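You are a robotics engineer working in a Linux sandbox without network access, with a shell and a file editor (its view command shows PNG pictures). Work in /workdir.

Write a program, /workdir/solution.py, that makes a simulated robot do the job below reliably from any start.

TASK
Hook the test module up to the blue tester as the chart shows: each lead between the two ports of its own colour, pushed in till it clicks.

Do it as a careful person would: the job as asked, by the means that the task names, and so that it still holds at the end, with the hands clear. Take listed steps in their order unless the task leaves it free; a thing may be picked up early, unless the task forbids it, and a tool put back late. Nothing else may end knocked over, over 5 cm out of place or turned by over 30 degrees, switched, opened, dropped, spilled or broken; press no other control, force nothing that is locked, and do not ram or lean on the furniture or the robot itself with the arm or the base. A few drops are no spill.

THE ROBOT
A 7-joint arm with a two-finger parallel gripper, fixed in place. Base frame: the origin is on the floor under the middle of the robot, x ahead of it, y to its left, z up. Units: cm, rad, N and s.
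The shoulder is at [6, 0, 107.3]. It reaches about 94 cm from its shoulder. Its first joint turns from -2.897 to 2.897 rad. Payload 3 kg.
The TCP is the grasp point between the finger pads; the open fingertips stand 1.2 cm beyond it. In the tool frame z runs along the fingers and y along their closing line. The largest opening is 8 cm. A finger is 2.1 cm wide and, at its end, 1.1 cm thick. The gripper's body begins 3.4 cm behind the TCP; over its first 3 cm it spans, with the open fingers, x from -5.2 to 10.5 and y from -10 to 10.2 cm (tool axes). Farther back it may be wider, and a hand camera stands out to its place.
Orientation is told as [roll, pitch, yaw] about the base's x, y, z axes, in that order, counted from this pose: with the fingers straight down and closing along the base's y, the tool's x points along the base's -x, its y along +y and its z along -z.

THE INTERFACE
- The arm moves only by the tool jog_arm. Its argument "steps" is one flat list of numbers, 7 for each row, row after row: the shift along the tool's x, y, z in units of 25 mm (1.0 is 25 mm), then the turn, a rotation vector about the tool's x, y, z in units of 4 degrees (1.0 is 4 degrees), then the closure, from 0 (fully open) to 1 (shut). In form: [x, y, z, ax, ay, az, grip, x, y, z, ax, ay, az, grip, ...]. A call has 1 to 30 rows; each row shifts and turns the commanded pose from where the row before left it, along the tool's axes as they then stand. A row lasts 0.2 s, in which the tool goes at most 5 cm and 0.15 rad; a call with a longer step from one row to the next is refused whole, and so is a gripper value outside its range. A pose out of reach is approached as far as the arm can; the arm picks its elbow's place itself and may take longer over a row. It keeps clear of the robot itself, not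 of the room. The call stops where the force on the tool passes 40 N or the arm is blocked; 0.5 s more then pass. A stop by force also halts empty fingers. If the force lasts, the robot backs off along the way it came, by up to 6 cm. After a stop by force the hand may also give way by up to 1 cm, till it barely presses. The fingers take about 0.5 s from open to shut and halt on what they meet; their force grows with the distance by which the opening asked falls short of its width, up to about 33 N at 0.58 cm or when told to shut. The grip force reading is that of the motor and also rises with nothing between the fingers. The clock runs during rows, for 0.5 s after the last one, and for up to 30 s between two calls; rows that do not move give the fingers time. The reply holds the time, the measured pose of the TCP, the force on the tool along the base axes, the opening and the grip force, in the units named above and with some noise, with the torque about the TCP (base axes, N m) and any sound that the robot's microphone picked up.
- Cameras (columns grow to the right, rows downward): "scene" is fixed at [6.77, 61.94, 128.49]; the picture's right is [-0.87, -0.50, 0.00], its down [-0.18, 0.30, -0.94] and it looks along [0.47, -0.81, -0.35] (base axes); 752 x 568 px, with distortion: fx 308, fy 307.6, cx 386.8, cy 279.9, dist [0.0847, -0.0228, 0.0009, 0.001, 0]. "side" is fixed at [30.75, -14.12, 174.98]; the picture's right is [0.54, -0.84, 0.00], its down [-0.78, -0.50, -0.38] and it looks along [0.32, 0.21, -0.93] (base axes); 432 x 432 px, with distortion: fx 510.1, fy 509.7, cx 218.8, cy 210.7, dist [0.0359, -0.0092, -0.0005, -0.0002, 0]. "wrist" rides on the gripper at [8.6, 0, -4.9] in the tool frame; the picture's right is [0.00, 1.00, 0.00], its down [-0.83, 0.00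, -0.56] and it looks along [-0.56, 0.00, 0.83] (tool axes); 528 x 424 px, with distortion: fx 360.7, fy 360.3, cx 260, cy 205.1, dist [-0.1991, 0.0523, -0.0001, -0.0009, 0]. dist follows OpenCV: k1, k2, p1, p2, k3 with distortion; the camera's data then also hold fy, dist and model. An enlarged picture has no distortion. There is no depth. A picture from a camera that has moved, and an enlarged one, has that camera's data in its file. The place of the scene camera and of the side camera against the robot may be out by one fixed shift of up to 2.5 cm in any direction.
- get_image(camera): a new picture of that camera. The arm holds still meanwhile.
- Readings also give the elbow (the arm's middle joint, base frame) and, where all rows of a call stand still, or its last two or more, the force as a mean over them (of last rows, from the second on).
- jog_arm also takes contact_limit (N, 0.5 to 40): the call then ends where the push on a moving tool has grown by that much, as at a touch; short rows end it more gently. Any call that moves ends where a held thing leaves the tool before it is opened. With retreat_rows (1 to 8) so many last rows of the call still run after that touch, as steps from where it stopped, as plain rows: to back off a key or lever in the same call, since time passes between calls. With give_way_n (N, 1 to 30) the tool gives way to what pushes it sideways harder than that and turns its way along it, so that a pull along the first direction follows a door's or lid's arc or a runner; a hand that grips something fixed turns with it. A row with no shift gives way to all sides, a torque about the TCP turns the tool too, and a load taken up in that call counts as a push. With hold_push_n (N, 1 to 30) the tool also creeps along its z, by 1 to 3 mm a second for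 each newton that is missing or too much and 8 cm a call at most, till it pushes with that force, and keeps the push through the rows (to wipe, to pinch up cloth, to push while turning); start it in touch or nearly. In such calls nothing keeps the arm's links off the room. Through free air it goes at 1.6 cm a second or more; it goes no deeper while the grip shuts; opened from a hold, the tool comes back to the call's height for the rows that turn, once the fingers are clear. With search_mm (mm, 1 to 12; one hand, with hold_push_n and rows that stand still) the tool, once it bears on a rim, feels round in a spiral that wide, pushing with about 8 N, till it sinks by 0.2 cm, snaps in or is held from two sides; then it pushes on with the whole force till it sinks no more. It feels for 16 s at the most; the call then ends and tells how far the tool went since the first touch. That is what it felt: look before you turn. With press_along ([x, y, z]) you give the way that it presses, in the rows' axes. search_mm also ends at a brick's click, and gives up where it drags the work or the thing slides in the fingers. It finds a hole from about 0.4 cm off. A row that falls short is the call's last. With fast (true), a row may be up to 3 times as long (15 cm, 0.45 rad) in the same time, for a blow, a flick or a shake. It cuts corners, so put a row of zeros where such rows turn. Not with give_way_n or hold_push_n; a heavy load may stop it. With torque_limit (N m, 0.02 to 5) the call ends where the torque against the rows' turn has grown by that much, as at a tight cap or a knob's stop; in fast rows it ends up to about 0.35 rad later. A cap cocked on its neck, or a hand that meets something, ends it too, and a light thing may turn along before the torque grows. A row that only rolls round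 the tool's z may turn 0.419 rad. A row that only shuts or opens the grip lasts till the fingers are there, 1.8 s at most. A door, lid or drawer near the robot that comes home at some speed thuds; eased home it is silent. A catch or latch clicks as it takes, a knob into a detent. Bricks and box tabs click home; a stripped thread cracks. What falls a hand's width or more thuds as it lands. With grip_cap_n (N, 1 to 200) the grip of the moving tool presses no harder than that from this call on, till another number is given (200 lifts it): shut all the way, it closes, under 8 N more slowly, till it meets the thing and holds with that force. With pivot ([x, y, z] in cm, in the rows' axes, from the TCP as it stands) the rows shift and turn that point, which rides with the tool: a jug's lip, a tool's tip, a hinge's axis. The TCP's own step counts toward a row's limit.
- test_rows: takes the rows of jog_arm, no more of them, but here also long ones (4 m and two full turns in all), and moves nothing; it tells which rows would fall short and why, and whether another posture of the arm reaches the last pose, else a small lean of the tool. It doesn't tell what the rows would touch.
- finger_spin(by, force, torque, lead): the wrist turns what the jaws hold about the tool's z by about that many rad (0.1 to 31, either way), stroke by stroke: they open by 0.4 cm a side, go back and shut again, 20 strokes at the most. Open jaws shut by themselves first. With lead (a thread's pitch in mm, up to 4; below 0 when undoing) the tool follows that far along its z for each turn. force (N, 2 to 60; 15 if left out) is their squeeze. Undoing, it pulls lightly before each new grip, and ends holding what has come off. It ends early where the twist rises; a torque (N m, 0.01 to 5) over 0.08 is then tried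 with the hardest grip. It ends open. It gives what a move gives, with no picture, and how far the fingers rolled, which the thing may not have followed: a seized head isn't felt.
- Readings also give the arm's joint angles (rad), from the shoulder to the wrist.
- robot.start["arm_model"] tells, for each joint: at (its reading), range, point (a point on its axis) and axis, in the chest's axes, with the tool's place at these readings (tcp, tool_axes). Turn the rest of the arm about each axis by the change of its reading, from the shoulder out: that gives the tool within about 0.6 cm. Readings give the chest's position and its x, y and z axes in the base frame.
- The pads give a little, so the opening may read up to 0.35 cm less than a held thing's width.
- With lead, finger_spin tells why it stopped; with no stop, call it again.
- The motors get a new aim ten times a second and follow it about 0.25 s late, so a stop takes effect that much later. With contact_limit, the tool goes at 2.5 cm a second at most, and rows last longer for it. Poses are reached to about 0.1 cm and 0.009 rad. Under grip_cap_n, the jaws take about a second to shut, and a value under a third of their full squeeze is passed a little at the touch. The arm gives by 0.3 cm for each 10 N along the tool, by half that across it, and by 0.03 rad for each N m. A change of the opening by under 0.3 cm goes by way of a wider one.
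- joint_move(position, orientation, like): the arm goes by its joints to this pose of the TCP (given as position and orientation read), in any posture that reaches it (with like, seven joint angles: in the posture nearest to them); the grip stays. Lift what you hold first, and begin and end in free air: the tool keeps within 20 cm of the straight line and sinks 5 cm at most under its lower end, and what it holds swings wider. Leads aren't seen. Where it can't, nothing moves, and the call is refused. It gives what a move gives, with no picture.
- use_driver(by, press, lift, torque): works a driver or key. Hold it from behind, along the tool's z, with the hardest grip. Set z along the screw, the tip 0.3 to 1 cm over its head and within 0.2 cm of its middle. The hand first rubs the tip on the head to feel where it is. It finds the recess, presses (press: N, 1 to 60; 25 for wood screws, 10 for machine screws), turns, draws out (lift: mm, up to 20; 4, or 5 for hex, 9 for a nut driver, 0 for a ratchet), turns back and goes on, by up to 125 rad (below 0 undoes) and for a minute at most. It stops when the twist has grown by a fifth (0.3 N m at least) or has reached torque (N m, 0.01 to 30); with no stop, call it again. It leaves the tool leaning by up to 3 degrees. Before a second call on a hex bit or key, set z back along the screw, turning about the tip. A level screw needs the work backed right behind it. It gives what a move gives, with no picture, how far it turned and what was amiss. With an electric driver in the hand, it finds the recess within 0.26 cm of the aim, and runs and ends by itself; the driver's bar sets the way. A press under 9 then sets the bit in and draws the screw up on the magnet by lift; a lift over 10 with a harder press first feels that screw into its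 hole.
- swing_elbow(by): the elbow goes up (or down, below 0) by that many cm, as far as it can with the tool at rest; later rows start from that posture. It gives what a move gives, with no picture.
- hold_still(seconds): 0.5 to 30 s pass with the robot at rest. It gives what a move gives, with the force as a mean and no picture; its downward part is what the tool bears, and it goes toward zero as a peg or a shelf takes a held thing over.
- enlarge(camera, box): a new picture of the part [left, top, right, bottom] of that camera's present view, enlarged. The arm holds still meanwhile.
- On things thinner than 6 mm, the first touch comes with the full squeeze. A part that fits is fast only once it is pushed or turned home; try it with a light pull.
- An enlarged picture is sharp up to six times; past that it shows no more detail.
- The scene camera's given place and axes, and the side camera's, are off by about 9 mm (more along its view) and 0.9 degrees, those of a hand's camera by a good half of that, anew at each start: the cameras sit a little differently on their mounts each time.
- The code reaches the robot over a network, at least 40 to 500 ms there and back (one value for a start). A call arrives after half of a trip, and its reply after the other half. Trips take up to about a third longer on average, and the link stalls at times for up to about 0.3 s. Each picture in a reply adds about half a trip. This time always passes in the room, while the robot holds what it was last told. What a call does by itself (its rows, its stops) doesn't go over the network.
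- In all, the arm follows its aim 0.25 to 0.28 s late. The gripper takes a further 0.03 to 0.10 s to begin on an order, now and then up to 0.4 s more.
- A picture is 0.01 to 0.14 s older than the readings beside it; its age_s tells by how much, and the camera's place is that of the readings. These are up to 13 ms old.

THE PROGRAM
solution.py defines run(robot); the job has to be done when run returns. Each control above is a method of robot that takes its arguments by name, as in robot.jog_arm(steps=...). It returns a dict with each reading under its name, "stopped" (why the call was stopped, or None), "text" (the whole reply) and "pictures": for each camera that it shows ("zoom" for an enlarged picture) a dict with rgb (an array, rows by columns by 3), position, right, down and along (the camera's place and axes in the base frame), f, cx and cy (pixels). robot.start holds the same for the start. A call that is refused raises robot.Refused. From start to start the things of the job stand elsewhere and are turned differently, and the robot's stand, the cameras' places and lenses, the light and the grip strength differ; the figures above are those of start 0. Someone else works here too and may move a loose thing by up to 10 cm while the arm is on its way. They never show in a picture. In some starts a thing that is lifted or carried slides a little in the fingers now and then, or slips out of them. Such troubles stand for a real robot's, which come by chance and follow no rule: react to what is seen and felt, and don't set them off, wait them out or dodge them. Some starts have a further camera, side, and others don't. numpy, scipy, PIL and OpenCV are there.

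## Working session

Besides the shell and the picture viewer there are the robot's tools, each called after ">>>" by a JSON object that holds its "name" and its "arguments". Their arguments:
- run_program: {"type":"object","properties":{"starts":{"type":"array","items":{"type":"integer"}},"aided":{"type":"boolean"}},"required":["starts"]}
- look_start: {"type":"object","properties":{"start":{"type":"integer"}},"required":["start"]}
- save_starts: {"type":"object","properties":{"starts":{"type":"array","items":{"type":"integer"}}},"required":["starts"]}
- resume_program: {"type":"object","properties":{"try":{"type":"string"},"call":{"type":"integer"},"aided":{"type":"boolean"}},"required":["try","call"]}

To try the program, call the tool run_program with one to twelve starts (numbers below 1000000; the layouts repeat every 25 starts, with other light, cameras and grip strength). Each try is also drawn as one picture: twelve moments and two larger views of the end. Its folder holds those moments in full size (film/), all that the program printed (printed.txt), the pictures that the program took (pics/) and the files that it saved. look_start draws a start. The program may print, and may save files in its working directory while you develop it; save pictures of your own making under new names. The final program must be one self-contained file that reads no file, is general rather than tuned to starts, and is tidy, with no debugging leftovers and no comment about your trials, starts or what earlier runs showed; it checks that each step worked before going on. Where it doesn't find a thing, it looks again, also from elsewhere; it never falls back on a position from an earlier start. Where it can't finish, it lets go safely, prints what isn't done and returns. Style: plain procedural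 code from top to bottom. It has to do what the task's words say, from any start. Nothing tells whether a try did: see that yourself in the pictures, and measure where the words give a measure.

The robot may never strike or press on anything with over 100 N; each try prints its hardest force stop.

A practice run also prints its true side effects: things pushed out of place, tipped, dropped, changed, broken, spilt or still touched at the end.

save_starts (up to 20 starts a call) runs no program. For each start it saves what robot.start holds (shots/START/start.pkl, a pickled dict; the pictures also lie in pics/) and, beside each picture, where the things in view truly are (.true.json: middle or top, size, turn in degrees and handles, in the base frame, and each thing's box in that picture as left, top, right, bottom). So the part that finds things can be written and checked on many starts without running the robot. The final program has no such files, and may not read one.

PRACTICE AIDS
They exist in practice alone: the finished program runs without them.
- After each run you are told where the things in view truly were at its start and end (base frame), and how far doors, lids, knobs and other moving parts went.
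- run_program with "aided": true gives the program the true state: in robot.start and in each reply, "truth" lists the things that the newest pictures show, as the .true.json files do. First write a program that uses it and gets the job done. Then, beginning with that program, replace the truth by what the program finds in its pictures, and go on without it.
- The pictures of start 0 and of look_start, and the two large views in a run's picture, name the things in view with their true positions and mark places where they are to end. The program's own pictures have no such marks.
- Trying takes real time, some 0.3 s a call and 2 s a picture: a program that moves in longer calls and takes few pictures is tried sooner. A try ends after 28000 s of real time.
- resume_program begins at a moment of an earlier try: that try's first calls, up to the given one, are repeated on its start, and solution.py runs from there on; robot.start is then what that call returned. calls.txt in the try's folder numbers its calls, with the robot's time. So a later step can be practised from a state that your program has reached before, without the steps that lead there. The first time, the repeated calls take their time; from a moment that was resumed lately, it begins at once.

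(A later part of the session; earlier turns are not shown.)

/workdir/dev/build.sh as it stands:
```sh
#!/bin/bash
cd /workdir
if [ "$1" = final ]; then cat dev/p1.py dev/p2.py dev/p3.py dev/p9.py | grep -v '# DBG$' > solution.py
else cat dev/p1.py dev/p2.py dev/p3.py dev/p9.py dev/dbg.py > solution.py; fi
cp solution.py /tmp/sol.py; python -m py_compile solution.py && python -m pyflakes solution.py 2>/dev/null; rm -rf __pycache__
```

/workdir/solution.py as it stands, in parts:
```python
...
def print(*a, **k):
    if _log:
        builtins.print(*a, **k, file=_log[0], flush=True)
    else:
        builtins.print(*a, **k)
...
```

```bash
cd /workdir; for i in 1 2 3 9; do cp dev/p$i.py dev/p${i}_run040.py; done; dev/build.sh final; python /tmp/lint.py solution.py; awk 'length>120 {print FILENAME": "FNR}' solution.py; grep -n 'DBG\|print(\|open(\|#' solution.py; wc -l solution.py; grep -v '# DBG$' dev/p2.py
```

```text
attrs never read set()
30:# The two boxes, measured from the middle of their row of ports; ports by their offset to the left.
40:# A plug is an eight-sided body with a pin in front and a black boot behind.
48:# The gripper's body, the camera and the wrist, outlined by edges along the tool's y: (x, z, half length).
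56:# Inner ports come first, so that no plug has to be carried round a lead that already hangs from a port.
60:# The fingertips stay this far above the bench, so that a lead beside a plug is not pinched with it.
62:# A lead that runs along a box can be gripped once it lies this far from it.
64:# The hand is turned at this small tilt, where the wrist is well bent and its joints cannot flip over.
76:# ---------------------------------------------------------------- geometry
106:# ---------------------------------------------------------------- the arm
236:# ---------------------------------------------------------------- the wrist camera
305:# ---------------------------------------------------------------- finding the boxes
459:# ---------------------------------------------------------------- finding the plugs
897:# ---------------------------------------------------------------- room for the hand
967:# ---------------------------------------------------------------- planning
1440:# ---------------------------------------------------------------- handling the plugs
1806:# ---------------------------------------------------------------- the job
2040:        print("All four leads are plugged in.")
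2043:        print(f"Not done ({reason}). Not plugged in: {', '.join(missing) or 'none, but not all checked'}.")
2044 solution.py


# ---------------------------------------------------------------- finding the plugs

def sample(image, pixels):
    """Values of an image at fractional (column, row) places; 0 outside it."""
    return ndimage.map_coordinates(image, [pixels[..., 1], pixels[..., 0]], order=1, mode="constant")


def make_plug(colour, middle, heading, rise=0.0, in_port=False):
    return SimpleNamespace(colour=colour, middle=np.array(middle, float), heading=heading, rise=rise,
                           in_port=in_port, seen=True, covered=False)


def plug_points(plug, points):
    return plug.middle + np.array(points, float) @ frame(plug.heading, plug.rise).T


def seated_plug(job, kind, colour):
    box = job.boxes[kind]
    plug = make_plug(colour, port_place(box, colour) - BODY_LENGTH / 2 * ahead(box.heading), box.heading, in_port=True)
    plug.port = (kind, colour)
    return plug


def ports_in_use(job, colour):
    return [port_place(box, colour) for box in job.boxes.values() if (box.kind, colour) in job.seated]


def plug_block(plug):
    """A plug with its pin and boot as a block: (middle, axes, low corner, high corner)."""
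    radius = BODY_RADIUS[plug.colour]
    tail = BOOT_LENGTH + 0.7 * plug.in_port
    return (plug.middle, frame(plug.heading), np.array([-BODY_LENGTH / 2 - tail, -radius, -radius]),
            np.array([BODY_LENGTH / 2 + PIN_LENGTH[plug.colour], radius, radius]))


def body_and_pin(plug):
    """A loose plug as two blocks; its boot gives way and is left out."""
    middle, axes, low, high = plug_block(plug)
    return [(middle, axes, low + [0.8, 0.0, 0.0], np.r_[BODY_LENGTH / 2, high[1:]]),
            (middle, axes, np.array([0.0, -0.45, -0.3]), np.array([high[0], 0.45, 0.3]))]


def box_block(box):
    size = BOX_KINDS[box.kind]
    return (box.middle, frame(box.heading), np.array([0.0, -size["width"] / 2, -PORT_HEIGHT]),
            np.array([size["depth"], size["width"] / 2, size["height"] - PORT_HEIGHT]))


def fixed_blocks(job):
    """The boxes and the plugs that sit in them."""
    return [box_block(box) for box in job.boxes.values()] + [plug_block(seated_plug(job, *port)) for port in job.seated]


def body_corners(colour):
    turn = np.radians(np.arange(22.5, 360, 45))
    radius = BODY_RADIUS[colour] / np.cos(np.radians(22.5))
    half = BODY_LENGTH / 2
    rings = ((-half, 0.76), (-half + 0.3, 1.0), (half - 0.1, 1.0), (half, 0.92))
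    return np.array([[x, radius * scale * np.cos(a), radius * scale * np.sin(a)] for x, scale in rings for a in turn])


def outline_edges(job, view, plug, reach):
    """Points on the outline of a plug's body, each with its outward normal in the picture and
    the pixel within `reach` where its colour ends; also the share of points that found one."""
    corners = body_corners(plug.colour)
    pixels = project(view, job.mount, plug_points(plug, corners))
    hull = cv2.convexHull(pixels.astype(np.float32), returnPoints=False)[:, 0]
    scale = view.lens[0, 0] / np.linalg.norm(plug.middle - view.place)
    points, normals = [], []
    for a, b in zip(hull, np.roll(hull, -1)):
        edge = pixels[b] - pixels[a]
        normal = np.array([edge[1], -edge[0]]) / (np.linalg.norm(edge) + 1e-9)
        normal *= np.sign(normal @ (pixels[a] - pixels.mean(0)))
        count = int(np.linalg.norm(edge) / scale / 0.2 + 0.5)
        for share in (np.arange(count) + 0.5) / max(count, 1):
            points.append(corners[a] + share * (corners[b] - corners[a]))
            normals.append(normal)
    if not points:
        return np.zeros((0, 3)), np.zeros((0, 2)), np.zeros((0, 2)), 0.0
    points, normals = np.array(points), np.array(normals)
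    spots = project(view, job.mount, plug_points(plug, points))
    tail = project(view, job.mount, plug_points(plug, [[-BODY_LENGTH / 2 - x, 0, 0] for x in (0.1, 0.5, 1.0, 1.6)]))
    open_side = np.linalg.norm(spots[:, None] - tail, axis=2).min(1) > 0.68 * scale
    if plug.in_port:
        open_side &= points[:, 0] < 0.7
    points, normals, spots = points[open_side], normals[open_side], spots[open_side]
    offsets = np.linspace(-1, 1, 25) * max(reach * scale, 2.0)
    profile = sample(view.maps[plug.colour], spots[:, None] + offsets[:, None] * normals[:, None]) - 0.5
    falls = (profile[:, :-1] > 0) & (profile[:, 1:] <= 0)
    nearest = np.where(falls, np.abs(offsets[:-1] + offsets[1:]), np.inf).argmin(1)
    each = np.arange(len(spots))
    inner, outer = profile[each, nearest], profile[each, nearest + 1]
    depth = offsets[nearest] + (offsets[1] - offsets[0]) * inner / np.maximum(inner - outer, 1e-6)
    edges = spots + depth[:, None] * normals
    rows, columns = view.bench.shape
    found = falls.any(1) & (edges > 1.5).all(1) & (edges < [columns - 2.5, rows - 2.5]).all(1)
    share = np.sum(found & (np.abs(depth) < 0.1 * scale + 0.7)) / max(len(spots), 1)
    return points[found], normals[found], edges[found], share


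def fit_plug(job, views, guess, slack=(5.0, 5.0, 0.02, 90.0, 0.3)):
    """Fit a plug's body to its outline in the pictures.

    `slack` says how far it may well be from the guess: ahead, left, up, in heading and in rise.
    The result's quality is the share of its outline that lies on an edge, in the worst picture.
    """
    axes = frame(guess.heading)

    def moved(values):
        return make_plug(guess.colour, guess.middle + axes @ values[:3], guess.heading + values[3],
                         guess.rise + values[4], guess.in_port)

    def errors(values):
        plug = moved(values)
        parts = [values / slack]
        for view, (points, normals, edges, _) in zip(views, found):
            gap = np.sum((project(view, job.mount, plug_points(plug, points)) - edges) * normals, axis=1)
            gap *= np.linalg.norm(guess.middle - view.place) / view.lens[0, 0] / 0.08
            parts.append(0.5 * gap / (1 + gap * gap) ** 0.3)
        return np.concatenate(parts)

    values = np.zeros(5)
    for reach in (0.8, 0.6, 0.4, 0.25):
        found = [outline_edges(job, view, moved(values), reach) for view in views]
        values = least_squares(errors, values, x_scale=[0.1, 0.1, 0.1, 3, 3], max_nfev=6).x
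    plug = moved(values)
    plug.quality = min(outline_edges(job, view, plug, 0.25)[3] for view in views)
    return plug


def fit_lying_plug(job, views, guess):
    """Fit a plug on the bench to two close pictures.

    It counts as level unless a tipped pose fits clearly better; a black one more so, as its shadow blurs its outline.
    """
    fits = []
    for rise in (0.0, -15.0, -30.0):
        radius, (cos, sin) = BODY_RADIUS[guess.colour], np.abs(frame(0.0, rise)[::2, 0])
        middle = np.r_[guess.middle[:2], job.bench + radius * cos + BODY_LENGTH / 2 * sin]
        start = make_plug(guess.colour, middle, guess.heading, rise)
        fits.append(fit_plug(job, views, start, (2.0, 2.0, 0.15, 20.0, 5.0)))
        if not rise and abs(fits[0].middle[2] - middle[2]) < 0.17 and abs(fits[0].rise) < 6.0:
            fits = [fit_plug(job, views, start, (2.0, 2.0, 0.01, 20.0, 0.05))]
    margin = 0.35 if guess.colour == "black" else 0.15
    return max(fits, key=lambda fit: fit.quality + margin * (fit is fits[0]))


def port_is_empty(job, view, port):
    """Whether the picture shows the whole ring of this port, or the bench where the rear of its plug would be."""
    body = [[x, y, 0.0] for x in (-1.4, -0.9, -0.4) for y in (-0.4, 0.0, 0.4)]
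    pixels = project(view, job.mount, plug_points(seated_plug(job, *port), body))
    rings = [(match.kind, match.colour) for match in match_discs(job, view, 0.4)]
    return port in rings or sample(view.bench, pixels).mean() > 0.5


def is_home(job, view, home):
    """Whether the picture shows a plug where it would be if pushed fully into its port."""
    plug = fit_plug(job, [view], home, (1.0, 0.1, 0.1, 1.0, 1.0))
    return plug.quality > 0.75 and -0.4 < (home.middle - plug.middle) @ ahead(home.heading) < 0.3


def find_plug_standing_out(job, views, home):
    """A plug that the pictures show part way out of its port, or drooping from it; else None."""
    guesses = [make_plug(home.colour, plug_points(home, [-0.6, 0.0, -0.035 * rise]), home.heading, rise, True)
               for rise in (0.0, 15.0, 30.0)]
    plug = max((fit_plug(job, views[-3:], guess, (1.0, 1.0, 1.0, 15.0, 15.0)) for guess in guesses),
               key=lambda fit: fit.quality)
    plug.port = home.port
    return plug if plug.quality > 0.6 and np.linalg.norm(plug.middle - home.middle) > 0.35 else None


def locate_port(job, view, kind, colour):
    """Where a picture shows a port of a box that has slid a little, by the plug in it or else by its ring; or None."""
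    box = job.boxes[kind]
    if (kind, colour) in job.seated:
        home = seated_plug(job, kind, colour)
        guesses = [make_plug(colour, plug_points(home, [x, 0.0, 0.0]), box.heading, in_port=True)
                   for x in (0.0, 0.7, 1.4)]
        plug = max((fit_plug(job, [view], guess, (1.0, 1.0, 0.02, 5.0, 0.5)) for guess in guesses),
                   key=lambda fit: fit.quality)
        return plug.middle + BODY_LENGTH / 2 * ahead(box.heading) if plug.quality > 0.7 else None
    for match in match_discs(job, view, 3.0):
        if (match.kind, match.colour) == (kind, colour):
            place, (line,) = sight_lines(view, job.mount, [match.middle])
            return place + line * (box.middle[2] - place[2]) / line[2]
    return None


def find_box_again(job, kind):
    """Measure a box anew that may have slid."""
    box = job.boxes[kind]
    offsets = [BOX_KINDS[kind]["ports"][colour] for colour in BRIGHT_COLOURS]
    for left, tilt in ((0, -10), (5, -4), (-5, -4), (0, -16), (0, 4)):
        view = look_at(job, box.middle + left * leftward(box.heading), box.heading, tilt, 32.0, travel)
        places = [view and locate_port(job, view, kind, colour) for colour in BRIGHT_COLOURS]
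        if all(place is not None for place in places):
            slope, middle = np.polyfit(offsets, places, 1)
            if np.abs(places - middle - np.outer(offsets, slope)).max() < 0.3:
                update_box(job, SimpleNamespace(kind=kind, middle=middle, heading=heading_of(slope) - 90.0), 0.3)
                return


def tail_evidence(job, view, plug):
    """How much the picture shows a boot and a lead behind this plug rather than in front of it."""
    evidence = 0.0
    for way in (-1, 1):
        def seen(image, distances, height):
            points = [[way * (BODY_LENGTH / 2 + x), y, height] for x in distances for y in (-0.2, 0.0, 0.2)]
            return sample(image, project(view, job.mount, plug_points(plug, points))).reshape(-1, 3)
        evidence -= way * (seen(view.maps["black"], (0.5, 0.7, 0.9), 0.35).mean()
                           + seen(view.maps[plug.colour], (1.5, 1.9, 2.3), 0.0).max(1).mean())
    return evidence


def clear_of_boxes(job, view):
    """Mask of the pixels that look downward and meet neither a box nor a seated plug."""
    height, width = view.bench.shape
    rows, columns = np.mgrid[0:height:2, 0:width:2]
    place, lines = sight_lines(view, job.mount, np.c_[columns.ravel(), rows.ravel()])
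    clear = lines[:, 2] < -0.1
    for middle, axes, low, high in fixed_blocks(job):
        start, way = (place - middle) @ axes, lines @ axes + 1e-9
        first, second = (low - 0.2 - start) / way, (high + 0.2 - start) / way
        enter, leave = np.minimum(first, second).max(1), np.maximum(first, second).min(1)
        clear &= (enter >= leave) | (leave <= 0)
    return cv2.resize(clear.reshape(rows.shape).astype(np.uint8), (width, height), interpolation=cv2.INTER_NEAREST)


def open_bench(job, view):
    """Mask of the pixels that show the bench top or something loose on it."""
    outlines = cv2.findContours(cv2.erode((view.bench > 0.5).astype(np.uint8), np.ones((5, 5), np.uint8)),
                                cv2.RETR_EXTERNAL, cv2.CHAIN_APPROX_SIMPLE)[0]
    outlines = [outline for outline in outlines if cv2.contourArea(outline) > 600]
    mask = np.zeros(view.bench.shape, np.uint8)
    if outlines:
        cv2.fillConvexPoly(mask, cv2.convexHull(np.vstack(outlines)), 1)
    for side in (-1, 1):
        finger = [[x, side * (view.opening / 2 + y), z] for x in (-1.4, 1.4)
                  for y, z in ((-0.3, 1.5), (1.5, 1.5), (-0.3, -3.4), (3.0, -3.4))]
        pixels = project(view, job.mount, view.tcp + np.array(finger) @ view.tool.T)
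        cv2.fillConvexPoly(mask, cv2.convexHull(pixels.astype(np.int32)), 0)
    return mask & clear_of_boxes(job, view)


def map_points(job, height):
    """The cells of the bench map, which lies in front of the boxes, as places in the room."""
    forward, left = np.meshgrid(np.arange(-48, 16, MAP_CELL), np.arange(-66, 66, MAP_CELL), indexing="ij")
    return job.centre + forward[..., None] * ahead(job.heading) + left[..., None] * leftward(job.heading) + height * UP


def map_cells(job, points):
    local = (np.array(points) - job.centre) @ frame(job.heading)
    return np.stack([local[..., 1] + 66, local[..., 0] + 48], axis=-1) / MAP_CELL


def on_map(job, image, points):
    return sample(image, map_cells(job, points))


def flatten(job, view, height):
    """The picture's colour maps, and how well each cell is seen, laid on a level plane."""
    points = map_points(job, height)
    pixels = project(view, job.mount, points).astype(np.float32)
    layers = {name: cv2.remap(image.astype(np.float32) * view.usable, pixels, None, cv2.INTER_LINEAR)
              for name, image in {**view.leads, "bench": view.bench, "seen": view.usable}.items()}
    offset = points - view.place
    distance = np.linalg.norm(offset, axis=2)
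    layers["seen"] = (layers["seen"] > 0.99) * (offset @ view.axes[:, 2] > 0.6 * distance) / distance
    return layers


def is_covered(job, view, plug):
    """Whether a lead of another colour lies across the plug's body or pin."""
    radius = BODY_RADIUS[plug.colour]
    top = [[x, y, radius] for x in np.arange(-1.3, 1.4, 0.2) for y in (-0.3, 0.0, 0.3)]
    pixels = project(view, job.mount, plug_points(plug, top))
    own = sample(view.maps[plug.colour], pixels)
    other = np.max([sample(view.maps[colour], pixels) for colour in COLOURS if colour != plug.colour], axis=0)
    return bool(np.sum((own < 0.4) & (other > 0.6)) >= 4)


def find_plugs(job, view, colours):
    """The loose plugs of these colours that one picture shows."""
    layers = flatten(job, view, 1.0)
    points = map_points(job, 1.0)
    plugs = []
    for colour in colours:
        solid = ((layers[colour] > 0.5) & (layers["seen"] > 0)).astype(np.uint8)
        bridged = cv2.morphologyEx(solid, cv2.MORPH_CLOSE, cv2.getStructuringElement(cv2.MORPH_ELLIPSE, (9, 9)))
        solid |= bridged & (layers["bench"] < 0.5)
        thickness = cv2.distanceTransform(solid, cv2.DIST_L2, 5) * MAP_CELL
        cores, count = ndimage.label(thickness > 0.62 * BODY_RADIUS[colour] + 0.05)
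        for core in range(1, count + 1):
            cells = points[cores == core]
            if not 12 <= len(cells) <= 600:
                continue
            middle = cells.mean(0)
            middle[2] = job.bench + BODY_RADIUS[colour]
            longest = heading_of(np.linalg.svd(cells - cells.mean(0), full_matrices=False)[2][0])
            fits = []
            for turns in ((0, 180), (45, 90, 135, 225, 270, 315)):
                if not any(fit.quality > 0.7 for fit in fits):
                    fits += [fit_plug(job, [view], make_plug(colour, middle, longest + turn)) for turn in turns]
            for fit in fits:
                fit.tail = tail_evidence(job, view, fit)
            plug = max(fits, key=lambda fit: fit.quality + 0.25 * fit.tail)
            if plug.quality > 0.5 and plug.tail > 0:
                plug.score = plug.quality + 0.25 * plug.tail - 0.005 * np.linalg.norm(plug.middle - view.place)
                plug.covered = is_covered(job, view, plug)
                plugs.append(plug)
    return plugs


def map_hanging_leads(job, views, colour):
    """Map of where a lead may hang in the air on its way down from a port."""
    ground = map_points(job, 0.0)[::2, ::2]
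    hanging = np.zeros(ground.shape[:2], np.float32)
    ports = ports_in_use(job, colour)
    if ports:
        distance = np.min([np.linalg.norm((ground - port)[..., :2], axis=2) for port in ports], axis=0)
        for height in np.arange(1.0, 5.3, 0.5):
            near = (distance < 27.0 - 3.2 * height) & (distance > 12.0 - 3.0 * height)
            shown, denied = 0.0, 0.0
            for view in views:
                pixels = project(view, job.mount, ground[near] + height * UP)
                usable = sample(view.usable, pixels)
                shown = np.maximum(shown, usable * sample(view.leads[colour], pixels))
                denied = np.maximum(denied, usable * sample(view.bare, pixels))
            hanging[near] = np.maximum(hanging[near], shown * (1 - denied))
    hanging = cv2.morphologyEx(hanging, cv2.MORPH_CLOSE, np.ones((3, 3)))
    return cv2.resize(hanging, job.map["seen"].shape[::-1])


def map_others(maps):
    """For each colour, the maps of all other colours merged into one."""
    return {colour: np.max([maps[other] for other in COLOURS if other != colour], axis=0) for colour in COLOURS}


def read_bench(job, views):
    """Merge pictures into maps of the leads and a list of the loose plugs; returns whether all were found."""
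    wanted = {colour: sum((kind, colour) not in job.seated for kind in BOX_KINDS) for colour in COLOURS}
    for view in views:
        if not hasattr(view, "plugs"):
            view.usable = open_bench(job, view).astype(np.float32)
            view.leads = {**view.maps, "black": cv2.morphologyEx(view.maps["black"], cv2.MORPH_OPEN, np.ones((3, 3)))}
            view.bare = cv2.erode(view.bench.astype(np.float32), np.ones((3, 3)))
            view.flat = flatten(job, view, 0.3)
            view.plugs = find_plugs(job, view, [colour for colour in COLOURS if wanted[colour]])
    nearest = np.argmax([view.flat["seen"] for view in views], axis=0)
    job.map = {name: np.choose(nearest, [view.flat[name] for view in views]) for name in views[0].flat}
    hanging = {colour: map_hanging_leads(job, views, colour) for colour in COLOURS}
    job.others_lying, job.others_hanging = map_others(job.map), map_others(hanging)
    top = np.zeros(job.map["seen"].shape, np.uint8)
    cv2.fillConvexPoly(top, cv2.convexHull(cv2.findNonZero((job.map["seen"] > 0).astype(np.uint8))), 1)
    job.inland = cv2.distanceTransform(top, cv2.DIST_L2, 5) * MAP_CELL
    job.plugs = []
    for plug in sorted((plug for view in views for plug in view.plugs), key=lambda plug: -plug.score):
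        same = [other for other in job.plugs if other.colour == plug.colour]
        if len(same) < wanted[plug.colour] and all(np.linalg.norm(other.middle - plug.middle) > 2.0 for other in same):
            job.plugs.append(plug)
    return len(job.plugs) == sum(wanted.values())


def map_box_feet(job):
    """Map of the strip along the front of each box, where a lead is lost in its shadow."""
    feet = np.zeros(job.inland.shape, np.uint8)
    for box in job.boxes.values():
        half = BOX_KINDS[box.kind]["width"] / 2
        ends = map_cells(job, box.middle + np.array([[-0.4, -half, 0.0], [-0.4, half, 0.0]]) @ frame(box.heading).T)
        cv2.line(feet, *ends.round().astype(int).tolist(), 1, 4)
    return feet


def cheapest_path(costs, start, goal):
    """The (column, row) cells on the cheapest way across a grid of costs."""
    flat, width = costs.ravel(), costs.shape[1]
    steps = {1: 1.0, width - 1: 1.4, width: 1.0, width + 1: 1.4}
    graph = sparse.diags([(flat[:-step] + flat[step:]) * length for step, length in steps.items()], list(steps))
    first, last = (np.ravel_multi_index(np.round(cell[::-1]).astype(int), costs.shape, mode="clip")
                   for cell in (start, goal))
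    onward = dijkstra(graph.tocsr(), directed=False, indices=last, return_predecessors=True)[1]
    path = [first]
    while path[-1] != last:
        path.append(onward[path[-1]])
    return np.stack(np.unravel_index(path, costs.shape)[::-1], axis=1)


def boot_end(plug):
    return plug.middle - (BODY_LENGTH / 2 + BOOT_LENGTH) * ahead(plug.heading)


def trace_lead(job, plug):
    """Places one cm apart along the lead, from a plug's boot on, each with the lead's heading there.

    The lead is taken to run to its other end along its own colour or, failing that, where it may be hidden:
    over the edge of the bench, under something else, at the foot of a box or in the air below a port.
    """
    points = map_points(job, plug.middle[2] - job.bench)[::2, ::2]
    own = cv2.GaussianBlur(job.map[plug.colour], (0, 0), 1.0)[::2, ::2]
    own[np.linalg.norm(points - plug.middle, axis=2) < BODY_LENGTH / 2] = 0.0
    hidden = np.max([1.0 - job.map["bench"], map_box_feet(job), 6.0 * (job.inland < 0.3)], axis=0)[::2, ::2]
    anchors = ports_in_use(job, plug.colour)
    for anchor in anchors:
        hidden[np.linalg.norm(points - anchor, axis=2) < 14.0] = 1.0
    ends = anchors + [boot_end(other) for other in job.plugs if other.colour == plug.colour and other is not plug]
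    start = boot_end(plug) - 0.3 * ahead(plug.heading)
    goal = ends[0] if ends else job.centre
    cells = cheapest_path(1.0 / (0.02 + own ** 2 + 0.04 * hidden), *map_cells(job, [start, goal]) / 2)
    line = ndimage.gaussian_filter1d(points[cells[:, 1], cells[:, 0]], 2.0, axis=0, mode="nearest")
    line = np.vstack([boot_end(plug), line])
    along = np.r_[0.0, np.cumsum(np.linalg.norm(np.diff(line, axis=0), axis=1))]
    marks = np.arange(0.0, np.clip(along[-1], 2.0, 45.0))
    places = np.stack([np.interp(marks, along, part) for part in line.T], axis=1)
    return [(place, heading_of(way)) for place, way in zip(places, np.gradient(places, axis=0))]


def guess_plug(job, colour):
    """A stand-in for a plug that is out of sight, put where its lead was seen last, or None."""
    lead = cv2.dilate(job.map[colour], np.ones((3, 3)))[::3, ::3] > 0.5
    pieces, count = ndimage.label(cv2.dilate(lead.astype(np.uint8), np.ones((7, 7))))
    if not count:
        return None
    near = pieces == np.bincount(pieces[lead]).argmax()
    lead &= near
    points = map_points(job, BODY_RADIUS[colour])[::3, ::3]
    other_ends = [plug.middle for plug in job.plugs if plug.colour == colour] + ports_in_use(job, colour)
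    distance = np.where(lead, np.linalg.norm(points - (other_ends + [job.centre])[0], axis=2), np.inf)
    reached, steps = distance == distance.min(), np.zeros(lead.shape)
    for _ in range(300):
        steps += ~reached
        reached = ndimage.binary_dilation(reached, mask=near)
    end, before = (points[lead & (steps >= steps[lead].max() - span)].mean(0) for span in (2, 14))
    heading = heading_of(end - before)
    plug = make_plug(colour, end - BODY_LENGTH / 2 * ahead(heading), heading)
    plug.seen = False
    return plug
```

>>> {"name": "run_program", "arguments": {"starts": [1000,1001,1002,1003,1004,1005,1006,1007,1008,1009,1010,1011]}}

```text
start 1000: the program ran to its end; ended at 780 s after 471 calls; force stops 0; side effects: none; picture: runs/041_start1000/film.png
truly, at the start (base frame, cm): red lead middle [48.0, -0.1, 74.4]; red plug middle [45.2, 29.6, 75.0], turned -180.0 degrees; red plug middle [50.9, -29.7, 75.0], turned -178.0 degrees; black lead middle [50.9, 8.0, 74.4]; black plug middle [49.7, 37.8, 75.0], turned 177.0 degrees; black plug middle [52.2, -21.8, 75.0], turned 178.0 degrees; yellow lead middle [57.3, 5.9, 74.3]; yellow plug middle [57.3, 35.4, 74.8], turned 2.0 degrees; yellow plug middle [57.4, -23.6, 74.8], turned 2.0 degrees; blue lead middle [64.4, 13.6, 74.3]; blue plug middle [64.8, 43.0, 74.8], turned 1.0 degrees; blue plug middle [64.1, -15.9, 74.8], turned 1.0 degrees
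truly, at the end (base frame, cm): red lead middle [55.6, 17.1, 76.4]; red plug middle [68.4, 33.5, 78.8], turned -25.0 degrees; red plug middle [70.6, 0.7, 78.8], turned -171.0 degrees; black lead middle [55.7, 10.6, 76.1]; black plug middle [69.8, 26.7, 78.8], turned -7.0 degrees; black plug middle [69.6, -4.9, 78.8], turned -159.0 degrees; yellow lead middle [57.2, -0.3, 75.9]; yellow plug middle [70.5, 19.7, 78.7], turned 6.0 degrees; yellow plug middle [66.8, -21.4, 78.8], turned 12.0 degrees; blue lead middle [60.8, 0.4, 76.2]; blue plug middle [71.7, 12.8, 78.8], turned -79.0 degrees; blue plug middle [68.5, -10.3, 78.8], turned -98.0 degrees; blue tester middle [77.7, -11.8, 80.5], turned -99.0 degrees; wiring chart middle [101.1, 4.7, 87.3], turned -88.0 degrees; test module middle [78.2, 24.6, 78.4], turned -80.0 degrees
All four leads are plugged in.

start 1001: the program ran to its end; ended at 919 s after 511 calls; force stops 0; side effects: none; picture: runs/041_start1001/film.png
truly, at the start (base frame, cm): red lead middle [39.1, 39.2, 74.4]; red plug middle [19.1, 61.3, 75.0], turned -143.0 degrees; red plug middle [59.1, 17.1, 75.0], turned -142.0 degrees; black lead middle [46.1, 41.6, 74.4]; black plug middle [24.8, 62.4, 75.0], turned -140.0 degrees; black plug middle [67.4, 20.7, 75.0], turned -139.0 degrees; yellow lead middle [50.3, 44.2, 74.3]; yellow plug middle [30.2, 65.7, 74.8], turned 45.0 degrees; yellow plug middle [70.4, 22.7, 74.8], turned 45.0 degrees; blue lead middle [55.1, 46.3, 74.3]; blue plug middle [35.6, 68.4, 74.8], turned 43.0 degrees; blue plug middle [74.5, 24.2, 74.8], turned 43.0 degrees
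truly, at the end (base frame, cm): red lead middle [38.5, 50.5, 76.4]; red plug middle [36.1, 70.6, 78.7], turned 53.0 degrees; red plug middle [61.3, 48.8, 78.8], turned -58.0 degrees; black lead middle [42.8, 45.2, 76.2]; black plug middle [41.2, 65.7, 78.8], turned 98.0 degrees; black plug middle [64.4, 44.1, 78.8], turned -76.0 degrees; yellow lead middle [51.2, 38.0, 75.7]; yellow plug middle [45.8, 60.5, 78.7], turned 55.0 degrees; yellow plug middle [73.7, 30.1, 78.7], turned -146.0 degrees; blue lead middle [50.2, 36.3, 75.9]; blue plug middle [50.8, 55.6, 78.8], turned 101.0 degrees; blue plug middle [67.3, 39.3, 78.8], turned -71.0 degrees; blue tester middle [75.0, 44.5, 80.5], turned -56.0 degrees; test module middle [49.2, 68.9, 78.4], turned -45.0 degrees
All four leads are plugged in.

start 1002: the program ran to its end; ended at 1069 s after 576 calls; force stops 0; side effects: none; picture: runs/041_start1002/film.png
truly, at the start (base frame, cm): red lead middle [56.7, 1.4, 74.4]; red plug middle [55.6, 31.2, 75.0], turned 177.0 degrees; red plug middle [57.7, -28.4, 75.0], turned 178.0 degrees; black lead middle [62.4, 8.9, 74.4]; black plug middle [62.9, 38.7, 75.0], turned 174.0 degrees; black plug middle [61.9, -20.9, 75.0], turned 174.0 degrees; yellow lead middle [65.9, 19.3, 74.3]; yellow plug middle [67.3, 48.7, 74.8], turned -1.0 degrees; yellow plug middle [64.6, -10.2, 74.8], turned -1.0 degrees; blue lead middle [67.5, 12.0, 74.3]; blue plug middle [68.2, 41.5, 74.8], turned 0.0 degrees; blue plug middle [66.7, -17.4, 74.8], turned 1.0 degrees
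truly, at the end (base frame, cm): red lead middle [62.7, 24.4, 76.6]; red plug middle [73.6, 39.4, 78.8], turned -91.0 degrees; red plug middle [79.7, 8.3, 78.8], turned -107.0 degrees; black lead middle [61.7, 17.3, 76.1]; black plug middle [73.4, 32.4, 78.8], turned -22.0 degrees; black plug middle [78.1, 2.9, 78.7], turned -110.0 degrees; yellow lead middle [61.2, 7.2, 75.9]; yellow plug middle [72.9, 25.5, 78.8], turned 0.0 degrees; yellow plug middle [73.4, -13.2, 78.8], turned -171.0 degrees; blue lead middle [60.7, 6.1, 75.8]; blue plug middle [72.5, 18.5, 78.8], turned 85.0 degrees; blue plug middle [76.4, -2.4, 78.8], turned -105.0 degrees; test module middle [81.2, 28.6, 78.4], turned -92.0 degrees; blue tester middle [85.3, -4.8, 80.5], turned -106.0 degrees
All four leads are plugged in.

start 1003: the program ran to its end; ended at 1058 s after 598 calls; force stops 0; side effects: none; picture: runs/041_start1003/film.png
truly, at the start (base frame, cm): red lead middle [43.3, -15.6, 74.4]; red plug middle [63.9, 5.9, 75.0], turned 131.0 degrees; red plug middle [22.7, -37.2, 75.0], turned 133.0 degrees; black lead middle [37.3, -25.4, 74.4]; black plug middle [58.9, -4.9, 75.0], turned 128.0 degrees; black plug middle [15.8, -46.1, 75.0], turned 129.0 degrees; yellow lead middle [37.5, -35.2, 74.4]; yellow plug middle [60.3, -17.0, 74.9], turned -147.0 degrees; yellow plug middle [15.9, -55.3, 74.8], turned -47.0 degrees; blue lead middle [47.9, -25.7, 74.4]; blue plug middle [67.4, -3.8, 74.8], turned -37.0 degrees; blue plug middle [30.8, -49.3, 74.8], turned -23.0 degrees
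truly, at the end (base frame, cm): red lead middle [50.3, -15.7, 76.3]; red plug middle [71.4, -15.6, 78.8], turned -90.0 degrees; red plug middle [45.9, -36.8, 78.8], turned 161.0 degrees; black lead middle [43.9, -21.4, 76.0]; black plug middle [65.8, -19.8, 78.8], turned -58.0 degrees; black plug middle [41.7, -40.6, 78.8], turned 129.0 degrees; yellow lead middle [37.7, -30.0, 75.8]; yellow plug middle [60.1, -24.0, 78.7], turned -50.0 degrees; yellow plug middle [29.2, -51.8, 78.8], turned -130.0 degrees; blue lead middle [39.1, -23.8, 76.0]; blue plug middle [54.7, -28.3, 78.7], turned -53.0 degrees; blue plug middle [37.4, -44.2, 78.7], turned 160.0 degrees; blue tester middle [43.7, -51.0, 80.5], turned -137.0 degrees; wiring chart middle [68.6, -62.1, 87.3], turned -141.0 degrees; test module middle [68.1, -28.3, 78.4], turned -142.0 degrees
All four leads are plugged in.

start 1004: the program ran to its end; ended at 1029 s after 539 calls; force stops 0; side effects: none; picture: runs/041_start1004/film.png
truly, at the start (base frame, cm): red lead middle [39.1, 39.4, 74.4]; red plug middle [16.4, 58.8, 75.0], turned -136.0 degrees; red plug middle [61.7, 20.0, 75.0], turned -134.0 degrees; black lead middle [46.0, 44.2, 74.4]; black plug middle [24.8, 65.1, 75.0], turned -136.0 degrees; black plug middle [67.9, 24.1, 75.0], turned -132.0 degrees; yellow lead middle [38.0, 59.2, 74.4]; yellow plug middle [18.5, 81.2, 74.8], turned 41.0 degrees; yellow plug middle [57.4, 37.4, 74.8], turned 31.0 degrees; blue lead middle [43.0, 53.6, 74.6]; blue plug middle [21.0, 73.1, 74.8], turned 39.0 degrees; blue plug middle [64.8, 33.8, 74.8], turned -135.0 degrees
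truly, at the end (base frame, cm): red lead middle [29.0, 56.9, 76.3]; red plug middle [29.3, 78.9, 78.8], turned 58.0 degrees; red plug middle [49.7, 52.6, 78.8], turned -125.0 degrees; black lead middle [33.3, 52.2, 76.1]; black plug middle [34.6, 74.3, 78.8], turned 11.0 degrees; black plug middle [53.0, 48.1, 78.8], turned -119.0 degrees; yellow lead middle [42.7, 45.2, 76.4]; yellow plug middle [39.6, 69.4, 78.8], turned 64.0 degrees; yellow plug middle [63.1, 34.7, 78.8], turned -154.0 degrees; blue lead middle [40.0, 44.7, 75.8]; blue plug middle [44.9, 64.8, 78.7], turned -35.0 degrees; blue plug middle [56.2, 43.5, 78.7], turned -54.0 degrees; blue tester middle [63.6, 49.3, 80.5], turned -52.0 degrees; wiring chart middle [72.1, 75.5, 87.3], turned -44.0 degrees; test module middle [42.4, 78.0, 78.4], turned -41.0 degrees
All four leads are plugged in.

start 1005: the program ran to its end; ended at 1326 s after 624 calls; force stops 0; side effects: none; picture: runs/041_start1005/film.png
truly, at the start (base frame, cm): red lead middle [17.1, 39.5, 74.4]; red plug middle [-4.4, 60.1, 75.0], turned -139.0 degrees; red plug middle [38.6, 18.9, 75.0], turned -137.0 degrees; black lead middle [25.3, 36.5, 74.4]; black plug middle [4.3, 57.6, 75.0], turned -141.0 degrees; black plug middle [46.4, 15.4, 75.0], turned -140.0 degrees; yellow lead middle [27.0, 51.3, 74.3]; yellow plug middle [3.3, 68.7, 74.8], turned 53.0 degrees; yellow plug middle [50.9, 34.1, 74.8], turned 53.0 degrees; blue lead middle [42.0, 43.1, 74.3]; blue plug middle [19.6, 62.2, 74.8], turned 47.0 degrees; blue plug middle [66.1, 26.2, 74.8], turned 60.0 degrees
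truly, at the end (base frame, cm): red lead middle [18.1, 48.8, 76.5]; red plug middle [13.6, 69.2, 78.8], turned -5.0 degrees; red plug middle [40.4, 48.5, 78.8], turned -47.0 degrees; black lead middle [22.4, 44.5, 76.1]; black plug middle [18.5, 64.3, 78.8], turned 66.0 degrees; black plug middle [44.5, 44.7, 78.8], turned -158.0 degrees; yellow lead middle [32.7, 38.4, 76.5]; yellow plug middle [23.4, 59.2, 78.8], turned 105.0 degrees; yellow plug middle [56.5, 33.0, 78.8], turned -68.0 degrees; blue lead middle [32.4, 38.2, 76.1]; blue plug middle [28.5, 54.4, 78.8], turned 51.0 degrees; blue plug middle [48.4, 40.7, 78.9], turned 2.0 degrees; test module middle [26.7, 67.6, 78.4], turned -44.0 degrees; blue tester middle [54.8, 47.4, 80.5], turned -43.0 degrees
All four leads are plugged in.

start 1006: the program ran to its end; ended at 952 s after 595 calls; force stops 0; side effects: none; picture: runs/041_start1006/film.png
truly, at the start (base frame, cm): red lead middle [31.1, 55.8, 74.4]; red plug middle [13.5, 79.8, 75.0], turned -134.0 degrees; red plug middle [48.5, 31.7, 75.0], turned -136.0 degrees; black lead middle [38.7, 47.4, 74.6]; black plug middle [16.8, 66.9, 75.0], turned -166.0 degrees; black plug middle [60.2, 27.4, 75.0], turned -147.0 degrees; yellow lead middle [41.1, 53.8, 74.3]; yellow plug middle [21.0, 75.4, 74.8], turned 45.0 degrees; yellow plug middle [61.4, 32.4, 74.8], turned 45.0 degrees; blue lead middle [45.8, 57.1, 74.3]; blue plug middle [24.5, 77.5, 74.8], turned 48.0 degrees; blue plug middle [67.1, 36.7, 74.8], turned 48.0 degrees
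truly, at the end (base frame, cm): red lead middle [32.2, 56.1, 76.5]; red plug middle [28.0, 75.9, 78.8], turned 36.0 degrees; red plug middle [54.3, 57.3, 78.8], turned -45.0 degrees; black lead middle [36.8, 51.9, 76.1]; black plug middle [33.3, 71.4, 78.8], turned 34.0 degrees; black plug middle [58.4, 53.5, 78.7], turned -135.0 degrees; yellow lead middle [47.1, 45.6, 76.3]; yellow plug middle [38.5, 66.6, 78.8], turned -4.0 degrees; yellow plug middle [70.5, 41.9, 78.8], turned -1.0 degrees; blue lead middle [44.0, 44.5, 75.6]; blue plug middle [43.8, 62.1, 78.7], turned 78.0 degrees; blue plug middle [62.3, 49.5, 78.8], turned -73.0 degrees; blue tester middle [68.6, 56.3, 80.5], turned -43.0 degrees; test module middle [41.1, 75.2, 78.4], turned -40.0 degrees; wiring chart middle [78.1, 77.1, 87.3], turned -46.0 degrees
All four leads are plugged in.

start 1007: the program ran to its end; ended at 654 s after 390 calls; force stops 0; side effects: none; picture: runs/041_start1007/film.png
truly, at the start (base frame, cm): red lead middle [25.2, 34.0, 74.4]; red plug middle [4.8, 55.6, 75.0], turned -142.0 degrees; red plug middle [45.7, 12.3, 75.0], turned -140.0 degrees; black lead middle [21.9, 41.7, 74.4]; black plug middle [1.9, 63.8, 75.0], turned -143.0 degrees; black plug middle [42.0, 19.7, 75.0], turned -143.0 degrees; yellow lead middle [30.5, 38.4, 74.3]; yellow plug middle [12.7, 61.9, 74.8], turned 39.0 degrees; yellow plug middle [48.5, 15.0, 74.8], turned 39.0 degrees; blue lead middle [38.3, 42.8, 74.3]; blue plug middle [20.2, 66.1, 74.8], turned 40.0 degrees; blue plug middle [56.4, 19.5, 74.8], turned 40.0 degrees
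truly, at the end (base frame, cm): red lead middle [19.2, 51.6, 76.3]; red plug middle [18.0, 74.1, 78.8], turned 60.0 degrees; red plug middle [39.4, 47.9, 78.8], turned -60.0 degrees; black lead middle [23.4, 47.5, 76.2]; black plug middle [23.2, 69.3, 78.8], turned 23.0 degrees; black plug middle [43.6, 44.2, 78.8], turned 73.0 degrees; yellow lead middle [34.5, 41.2, 75.9]; yellow plug middle [28.2, 64.5, 78.8], turned 17.0 degrees; yellow plug middle [55.8, 32.6, 78.8], turned -7.0 degrees; blue lead middle [30.9, 39.1, 76.0]; blue plug middle [33.4, 59.7, 78.7], turned -35.0 degrees; blue plug middle [47.5, 40.2, 78.8], turned -43.0 degrees; test module middle [31.1, 73.0, 78.4], turned -42.0 degrees; blue tester middle [53.8, 47.0, 80.5], turned -42.0 degrees; wiring chart middle [62.5, 71.2, 87.3], turned -40.0 degrees
All four leads are plugged in.

start 1008: the program ran to its end; ended at 900 s after 455 calls; force stops 0; side effects: none; picture: runs/041_start1008/film.png
truly, at the start (base frame, cm): red lead middle [23.7, 53.3, 74.5]; red plug middle [2.6, 74.2, 75.0], turned 162.0 degrees; red plug middle [42.6, 30.8, 75.0], turned -164.0 degrees; black lead middle [38.3, 36.6, 74.7]; black plug middle [30.2, 65.1, 75.0], turned -77.0 degrees; black plug middle [52.6, 11.2, 75.0], turned -144.0 degrees; yellow lead middle [38.6, 40.3, 74.3]; yellow plug middle [19.1, 62.4, 74.8], turned 45.0 degrees; yellow plug middle [58.1, 18.3, 74.8], turned 44.0 degrees; blue lead middle [48.3, 41.5, 74.3]; blue plug middle [26.6, 61.4, 74.8], turned 63.0 degrees; blue plug middle [70.1, 21.5, 74.8], turned 51.0 degrees
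truly, at the end (base frame, cm): red lead middle [27.2, 51.8, 76.1]; red plug middle [26.4, 73.8, 78.8], turned 66.0 degrees; red plug middle [47.7, 47.9, 78.8], turned -131.0 degrees; black lead middle [31.6, 47.1, 76.3]; black plug middle [31.4, 68.9, 78.8], turned 46.0 degrees; black plug middle [51.8, 44.0, 78.8], turned -161.0 degrees; yellow lead middle [41.9, 40.5, 76.3]; yellow plug middle [36.2, 63.7, 78.7], turned 32.0 degrees; yellow plug middle [63.9, 32.4, 78.8], turned -137.0 degrees; blue lead middle [41.8, 39.7, 76.4]; blue plug middle [41.2, 58.9, 78.8], turned -41.0 degrees; blue plug middle [55.7, 39.9, 78.9], turned -16.0 degrees; blue tester middle [62.0, 46.8, 80.5], turned -43.0 degrees; wiring chart middle [67.0, 72.6, 87.3], turned -41.0 degrees; test module middle [39.5, 72.2, 78.4], turned -44.0 degrees
All four leads are plugged in.

start 1009: the program ran to its end; ended at 849 s after 532 calls; force stops 0; side effects: none; picture: runs/041_start1009/film.png
truly, at the start (base frame, cm): red lead middle [29.4, 33.4, 74.4]; red plug middle [8.3, 54.4, 75.0], turned -140.0 degrees; red plug middle [50.5, 12.3, 75.0], turned -139.0 degrees; black lead middle [36.2, 34.9, 74.4]; black plug middle [14.4, 55.2, 75.0], turned -138.0 degrees; black plug middle [58.1, 14.7, 75.0], turned -138.0 degrees; yellow lead middle [30.8, 52.3, 74.3]; yellow plug middle [7.5, 70.2, 74.8], turned 55.0 degrees; yellow plug middle [54.9, 35.5, 74.8], turned 58.0 degrees; blue lead middle [41.9, 45.9, 74.4]; blue plug middle [25.2, 70.1, 74.8], turned 38.0 degrees; blue plug middle [59.5, 22.5, 74.8], turned 42.0 degrees; blue tester middle [61.4, 47.1, 80.5], turned -45.0 degrees
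truly, at the end (base frame, cm): red lead middle [27.0, 52.9, 76.4]; red plug middle [27.2, 75.0, 78.8], turned 26.0 degrees; red plug middle [47.0, 48.6, 78.8], turned -88.0 degrees; black lead middle [30.9, 48.5, 76.1]; black plug middle [31.9, 69.8, 78.8], turned 48.0 degrees; black plug middle [51.0, 44.7, 78.8], turned -113.0 degrees; yellow lead middle [41.5, 41.4, 75.8]; yellow plug middle [36.4, 64.4, 78.7], turned 48.0 degrees; yellow plug middle [62.6, 32.6, 78.8], turned 132.0 degrees; blue lead middle [38.5, 39.1, 75.9]; blue plug middle [41.2, 59.3, 78.8], turned -45.0 degrees; blue plug middle [54.7, 40.5, 78.8], turned -99.0 degrees; blue tester middle [61.4, 47.1, 80.5], turned -45.0 degrees; wiring chart middle [69.6, 71.9, 87.3], turned -49.0 degrees; test module middle [40.2, 72.6, 78.4], turned -48.0 degrees
All four leads are plugged in.

start 1010: the program ran to its end; ended at 1362 s after 799 calls; force stops 0; side effects: none; picture: runs/041_start1010/film.png
truly, at the start (base frame, cm): red lead middle [20.2, 54.0, 74.5]; red plug middle [3.6, 78.7, 75.0], turned -138.0 degrees; red plug middle [37.1, 29.5, 75.0], turned -152.0 degrees; black lead middle [40.6, 44.4, 74.7]; black plug middle [16.7, 62.1, 75.0], turned -124.0 degrees; black plug middle [61.7, 23.6, 75.0], turned 36.0 degrees; yellow lead middle [27.0, 51.2, 74.3]; yellow plug middle [4.9, 70.8, 74.8], turned 55.0 degrees; yellow plug middle [49.0, 31.6, 74.8], turned 54.0 degrees; blue lead middle [33.6, 51.8, 74.3]; blue plug middle [11.7, 71.5, 74.8], turned 54.0 degrees; blue plug middle [56.5, 33.4, 74.8], turned 59.0 degrees
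truly, at the end (base frame, cm): red lead middle [19.6, 55.3, 76.7]; red plug middle [16.2, 74.4, 78.8], turned 28.0 degrees; red plug middle [43.1, 55.4, 78.8], turned -61.0 degrees; black lead middle [23.7, 50.5, 76.1]; black plug middle [21.4, 69.8, 78.8], turned 137.0 degrees; black plug middle [46.0, 50.6, 78.8], turned -177.0 degrees; yellow lead middle [31.2, 42.6, 76.4]; yellow plug middle [26.4, 64.8, 78.7], turned 83.0 degrees; yellow plug middle [54.2, 35.9, 78.8], turned -64.0 degrees; blue lead middle [29.0, 44.4, 76.5]; blue plug middle [31.6, 60.3, 78.8], turned 118.0 degrees; blue plug middle [48.4, 45.5, 78.8], turned -60.0 degrees; blue tester middle [56.5, 50.3, 80.5], turned -59.0 degrees; test module middle [29.3, 73.4, 78.4], turned -42.0 degrees; wiring chart middle [56.8, 83.8, 87.3], turned -40.0 degrees
All four leads are plugged in.

start 1011: the program ran to its end; ended at 964 s after 508 calls; force stops 0; side effects: none; picture: runs/041_start1011/film.png
truly, at the start (base frame, cm): red lead middle [24.6, 38.8, 74.4]; red plug middle [3.2, 59.5, 75.0], turned -140.0 degrees; red plug middle [46.0, 18.0, 75.0], turned -138.0 degrees; black lead middle [23.1, 54.1, 74.4]; black plug middle [6.4, 78.7, 75.0], turned -154.0 degrees; black plug middle [40.0, 29.5, 75.0], turned -152.0 degrees; yellow lead middle [35.2, 43.8, 74.3]; yellow plug middle [16.8, 66.8, 74.8], turned 38.0 degrees; yellow plug middle [54.6, 21.6, 74.8], turned 45.0 degrees; blue lead middle [42.9, 45.5, 74.3]; blue plug middle [22.8, 67.1, 74.8], turned 45.0 degrees; blue plug middle [63.0, 24.0, 74.8], turned 45.0 degrees
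truly, at the end (base frame, cm): red lead middle [21.3, 54.2, 76.1]; red plug middle [19.6, 75.4, 78.8], turned 21.0 degrees; red plug middle [42.6, 51.9, 78.8], turned -108.0 degrees; black lead middle [25.5, 49.7, 76.3]; black plug middle [24.9, 70.8, 78.8], turned -49.0 degrees; black plug middle [46.3, 47.7, 78.8], turned -130.0 degrees; yellow lead middle [35.0, 42.7, 76.0]; yellow plug middle [30.0, 65.9, 78.7], turned 104.0 degrees; yellow plug middle [56.9, 34.6, 78.8], turned -162.0 degrees; blue lead middle [36.9, 43.8, 76.0]; blue plug middle [35.1, 61.3, 78.7], turned -37.0 degrees; blue plug middle [49.6, 43.2, 78.9], turned -48.0 degrees; blue tester middle [56.7, 49.2, 80.5], turned -50.0 degrees; wiring chart middle [67.8, 75.4, 87.3], turned -46.0 degrees; test module middle [32.8, 74.5, 78.4], turned -41.0 degrees
All four leads are plugged in.
```

```bash
cd /workdir; cp solution.py dev/final_run041.py; ls runs/041_start1000; cat > /tmp/seat.py <<'EOF'
import numpy as np,sys
D='''1000 68.4 33.5 70.6 0.7 69.8 26.7 69.6 -4.9 70.5 19.7 66.8 -21.4 71.7 12.8 68.5 -10.3 78.2 24.6 -80 77.7 -11.8 -99
1001 36.1 70.6 61.3 48.8 41.2 65.7 64.4 44.1 45.8 60.5 73.7 30.1 50.8 55.6 67.3 39.3 49.2 68.9 -45 75.0 44.5 -56
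1002 73.6 39.4 79.7 8.3 73.4 32.4 78.1 2.9 72.9 25.5 73.4 -13.2 72.5 18.5 76.4 -2.4 81.2 28.6 -92 85.3 -4.8 -106
1003 71.4 -15.6 45.9 -36.8 65.8 -19.8 41.7 -40.6 60.1 -24.0 29.2 -51.8 54.7 -28.3 37.4 -44.2 68.1 -28.3 -142 43.7 -51.0 -137
1004 29.3 78.9 49.7 52.6 34.6 74.3 53.0 48.1 39.6 69.4 63.1 34.7 44.9 64.8 56.2 43.5 42.4 78.0 -41 63.6 49.3 -52
1005 13.6 69.2 40.4 48.5 18.5 64.3 44.5 44.7 23.4 59.2 56.5 33.0 28.5 54.4 48.4 40.7 26.7 67.6 -44 54.8 47.4 -43
1006 28.0 75.9 54.3 57.3 33.3 71.4 58.4 53.5 38.5 66.6 70.5 41.9 43.8 62.1 62.3 49.5 41.1 75.2 -40 68.6 56.3 -43
1007 18.0 74.1 39.4 47.9 23.2 69.3 43.6 44.2 28.2 64.5 55.8 32.6 33.4 59.7 47.5 40.2 31.1 73.0 -42 53.8 47.0 -42
1008 26.4 73.8 47.7 47.9 31.4 68.9 51.8 44.0 36.2 63.7 63.9 32.4 41.2 58.9 55.7 39.9 39.5 72.2 -44 62.0 46.8 -43
1009 27.2 75.0 47.0 48.6 31.9 69.8 51.0 44.7 36.4 64.4 62.6 32.6 41.2 59.3 54.7 40.5 40.2 72.6 -48 61.4 47.1 -45
1010 16.2 74.4 43.1 55.4 21.4 69.8 46.0 50.6 26.4 64.8 54.2 35.9 31.6 60.3 48.4 45.5 29.3 73.4 -42 56.5 50.3 -59
1011 19.6 75.4 42.6 51.9 24.9 70.8 46.3 47.7 30.0 65.9 56.9 34.6 35.1 61.3 49.6 43.2 32.8 74.5 -41 56.7 49.2 -50'''
if len(sys.argv)>1: D=open(sys.argv[1]).read().strip()
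for l in D.split('\n'):
    v=np.array(l.split(),float); P=v[1:17].reshape(4,2,2); out=[]
    for k,(b,dep) in enumerate(((v[17:20],6.5),(v[20:23],7.5))):
        a=np.radians(b[2]+90); f=np.array([np.cos(a),np.sin(a)]); s=np.array([-f[1],f[0]])
        out.append('out '+str((-(P[:,k]-b[:2])@f-dep).round(1))+' left '+str(((P[:,k]-b[:2])@s).round(1)))
    print(int(v[0]),' | '.join(out))
EOF
python /tmp/seat.py
```

```text
calls.txt
film
film.png
pics
printed.txt
solution.py
1000 out [1.6 1.4 1.9 2. ] left [ 10.5   3.5  -3.5 -10.5] | out [1.5 1.6 1.8 1.8] left [ 11.2   5.5 -11.2   0. ]
1001 out [1.6 1.4 1.8 1.8] left [ 10.5   3.4  -3.5 -10.5] | out [1.5 1.5 1.6 1.8] left [ 11.2   5.6 -11.2  -0. ]
1002 out [1.5 1.4 1.7 1.8] left [ 10.5   3.5  -3.4 -10.4] | out [1.5 1.5 1.6 1.7] left [ 11.    5.4 -11.4  -0.1]
1003 out [1.5 1.6 1.8 1.7] left [ 10.4   3.4  -3.7 -10.6] | out [1.4 1.5 1.8 1.8] left [ 11.3   5.6 -11.2   0. ]
1004 out [1.4 1.4 1.8 1.8] left [ 10.5   3.5  -3.5 -10.5] | out [1.4 1.6 1.9 1.9] left [ 11.2   5.6 -11.2  -0. ]
1005 out [1.4 1.6 1.8 1.7] left [ 10.5   3.6  -3.5 -10.5] | out [1.5 1.5 1.9 1.8] left [ 11.3   5.7 -11.1   0.1]
1006 out [1.4 1.4 1.8 1.8] left [ 10.5   3.5  -3.5 -10.5] | out [1.5 1.5 1.7 1.8] left [ 11.1   5.6 -11.2  -0. ]
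1007 out [1.4 1.5 1.8 1.8] left [ 10.5   3.4  -3.5 -10.6] | out [1.5 1.4 1.9 1.8] left [ 11.3   5.7 -11.1   0.1]
1008 out [1.4 1.5 1.9 1.9] left [ 10.5   3.5  -3.5 -10.5] | out [1.4 1.5 1.7 1.8] left [ 11.2   5.6 -11.2  -0.1]
1009 out [1.6 1.5 1.8 1.7] left [ 10.5   3.5  -3.6 -10.6] | out [1.6 1.6 1.9 1.9] left [ 11.2   5.7 -11.1   0.1]
1010 out [1.5 1.5 1.8 1.7] left [ 10.4   3.5  -3.6 -10.5] | out [1.4 1.3 1.9 1.9] left [ 11.3   5.7 -11.2   0.1]
1011 out [1.5 1.5 1.8 2. ] left [ 10.6   3.5  -3.5 -10.4] | out [1.6 1.4 1.7 1.8] left [ 11.1   5.5 -11.3  -0. ]
```

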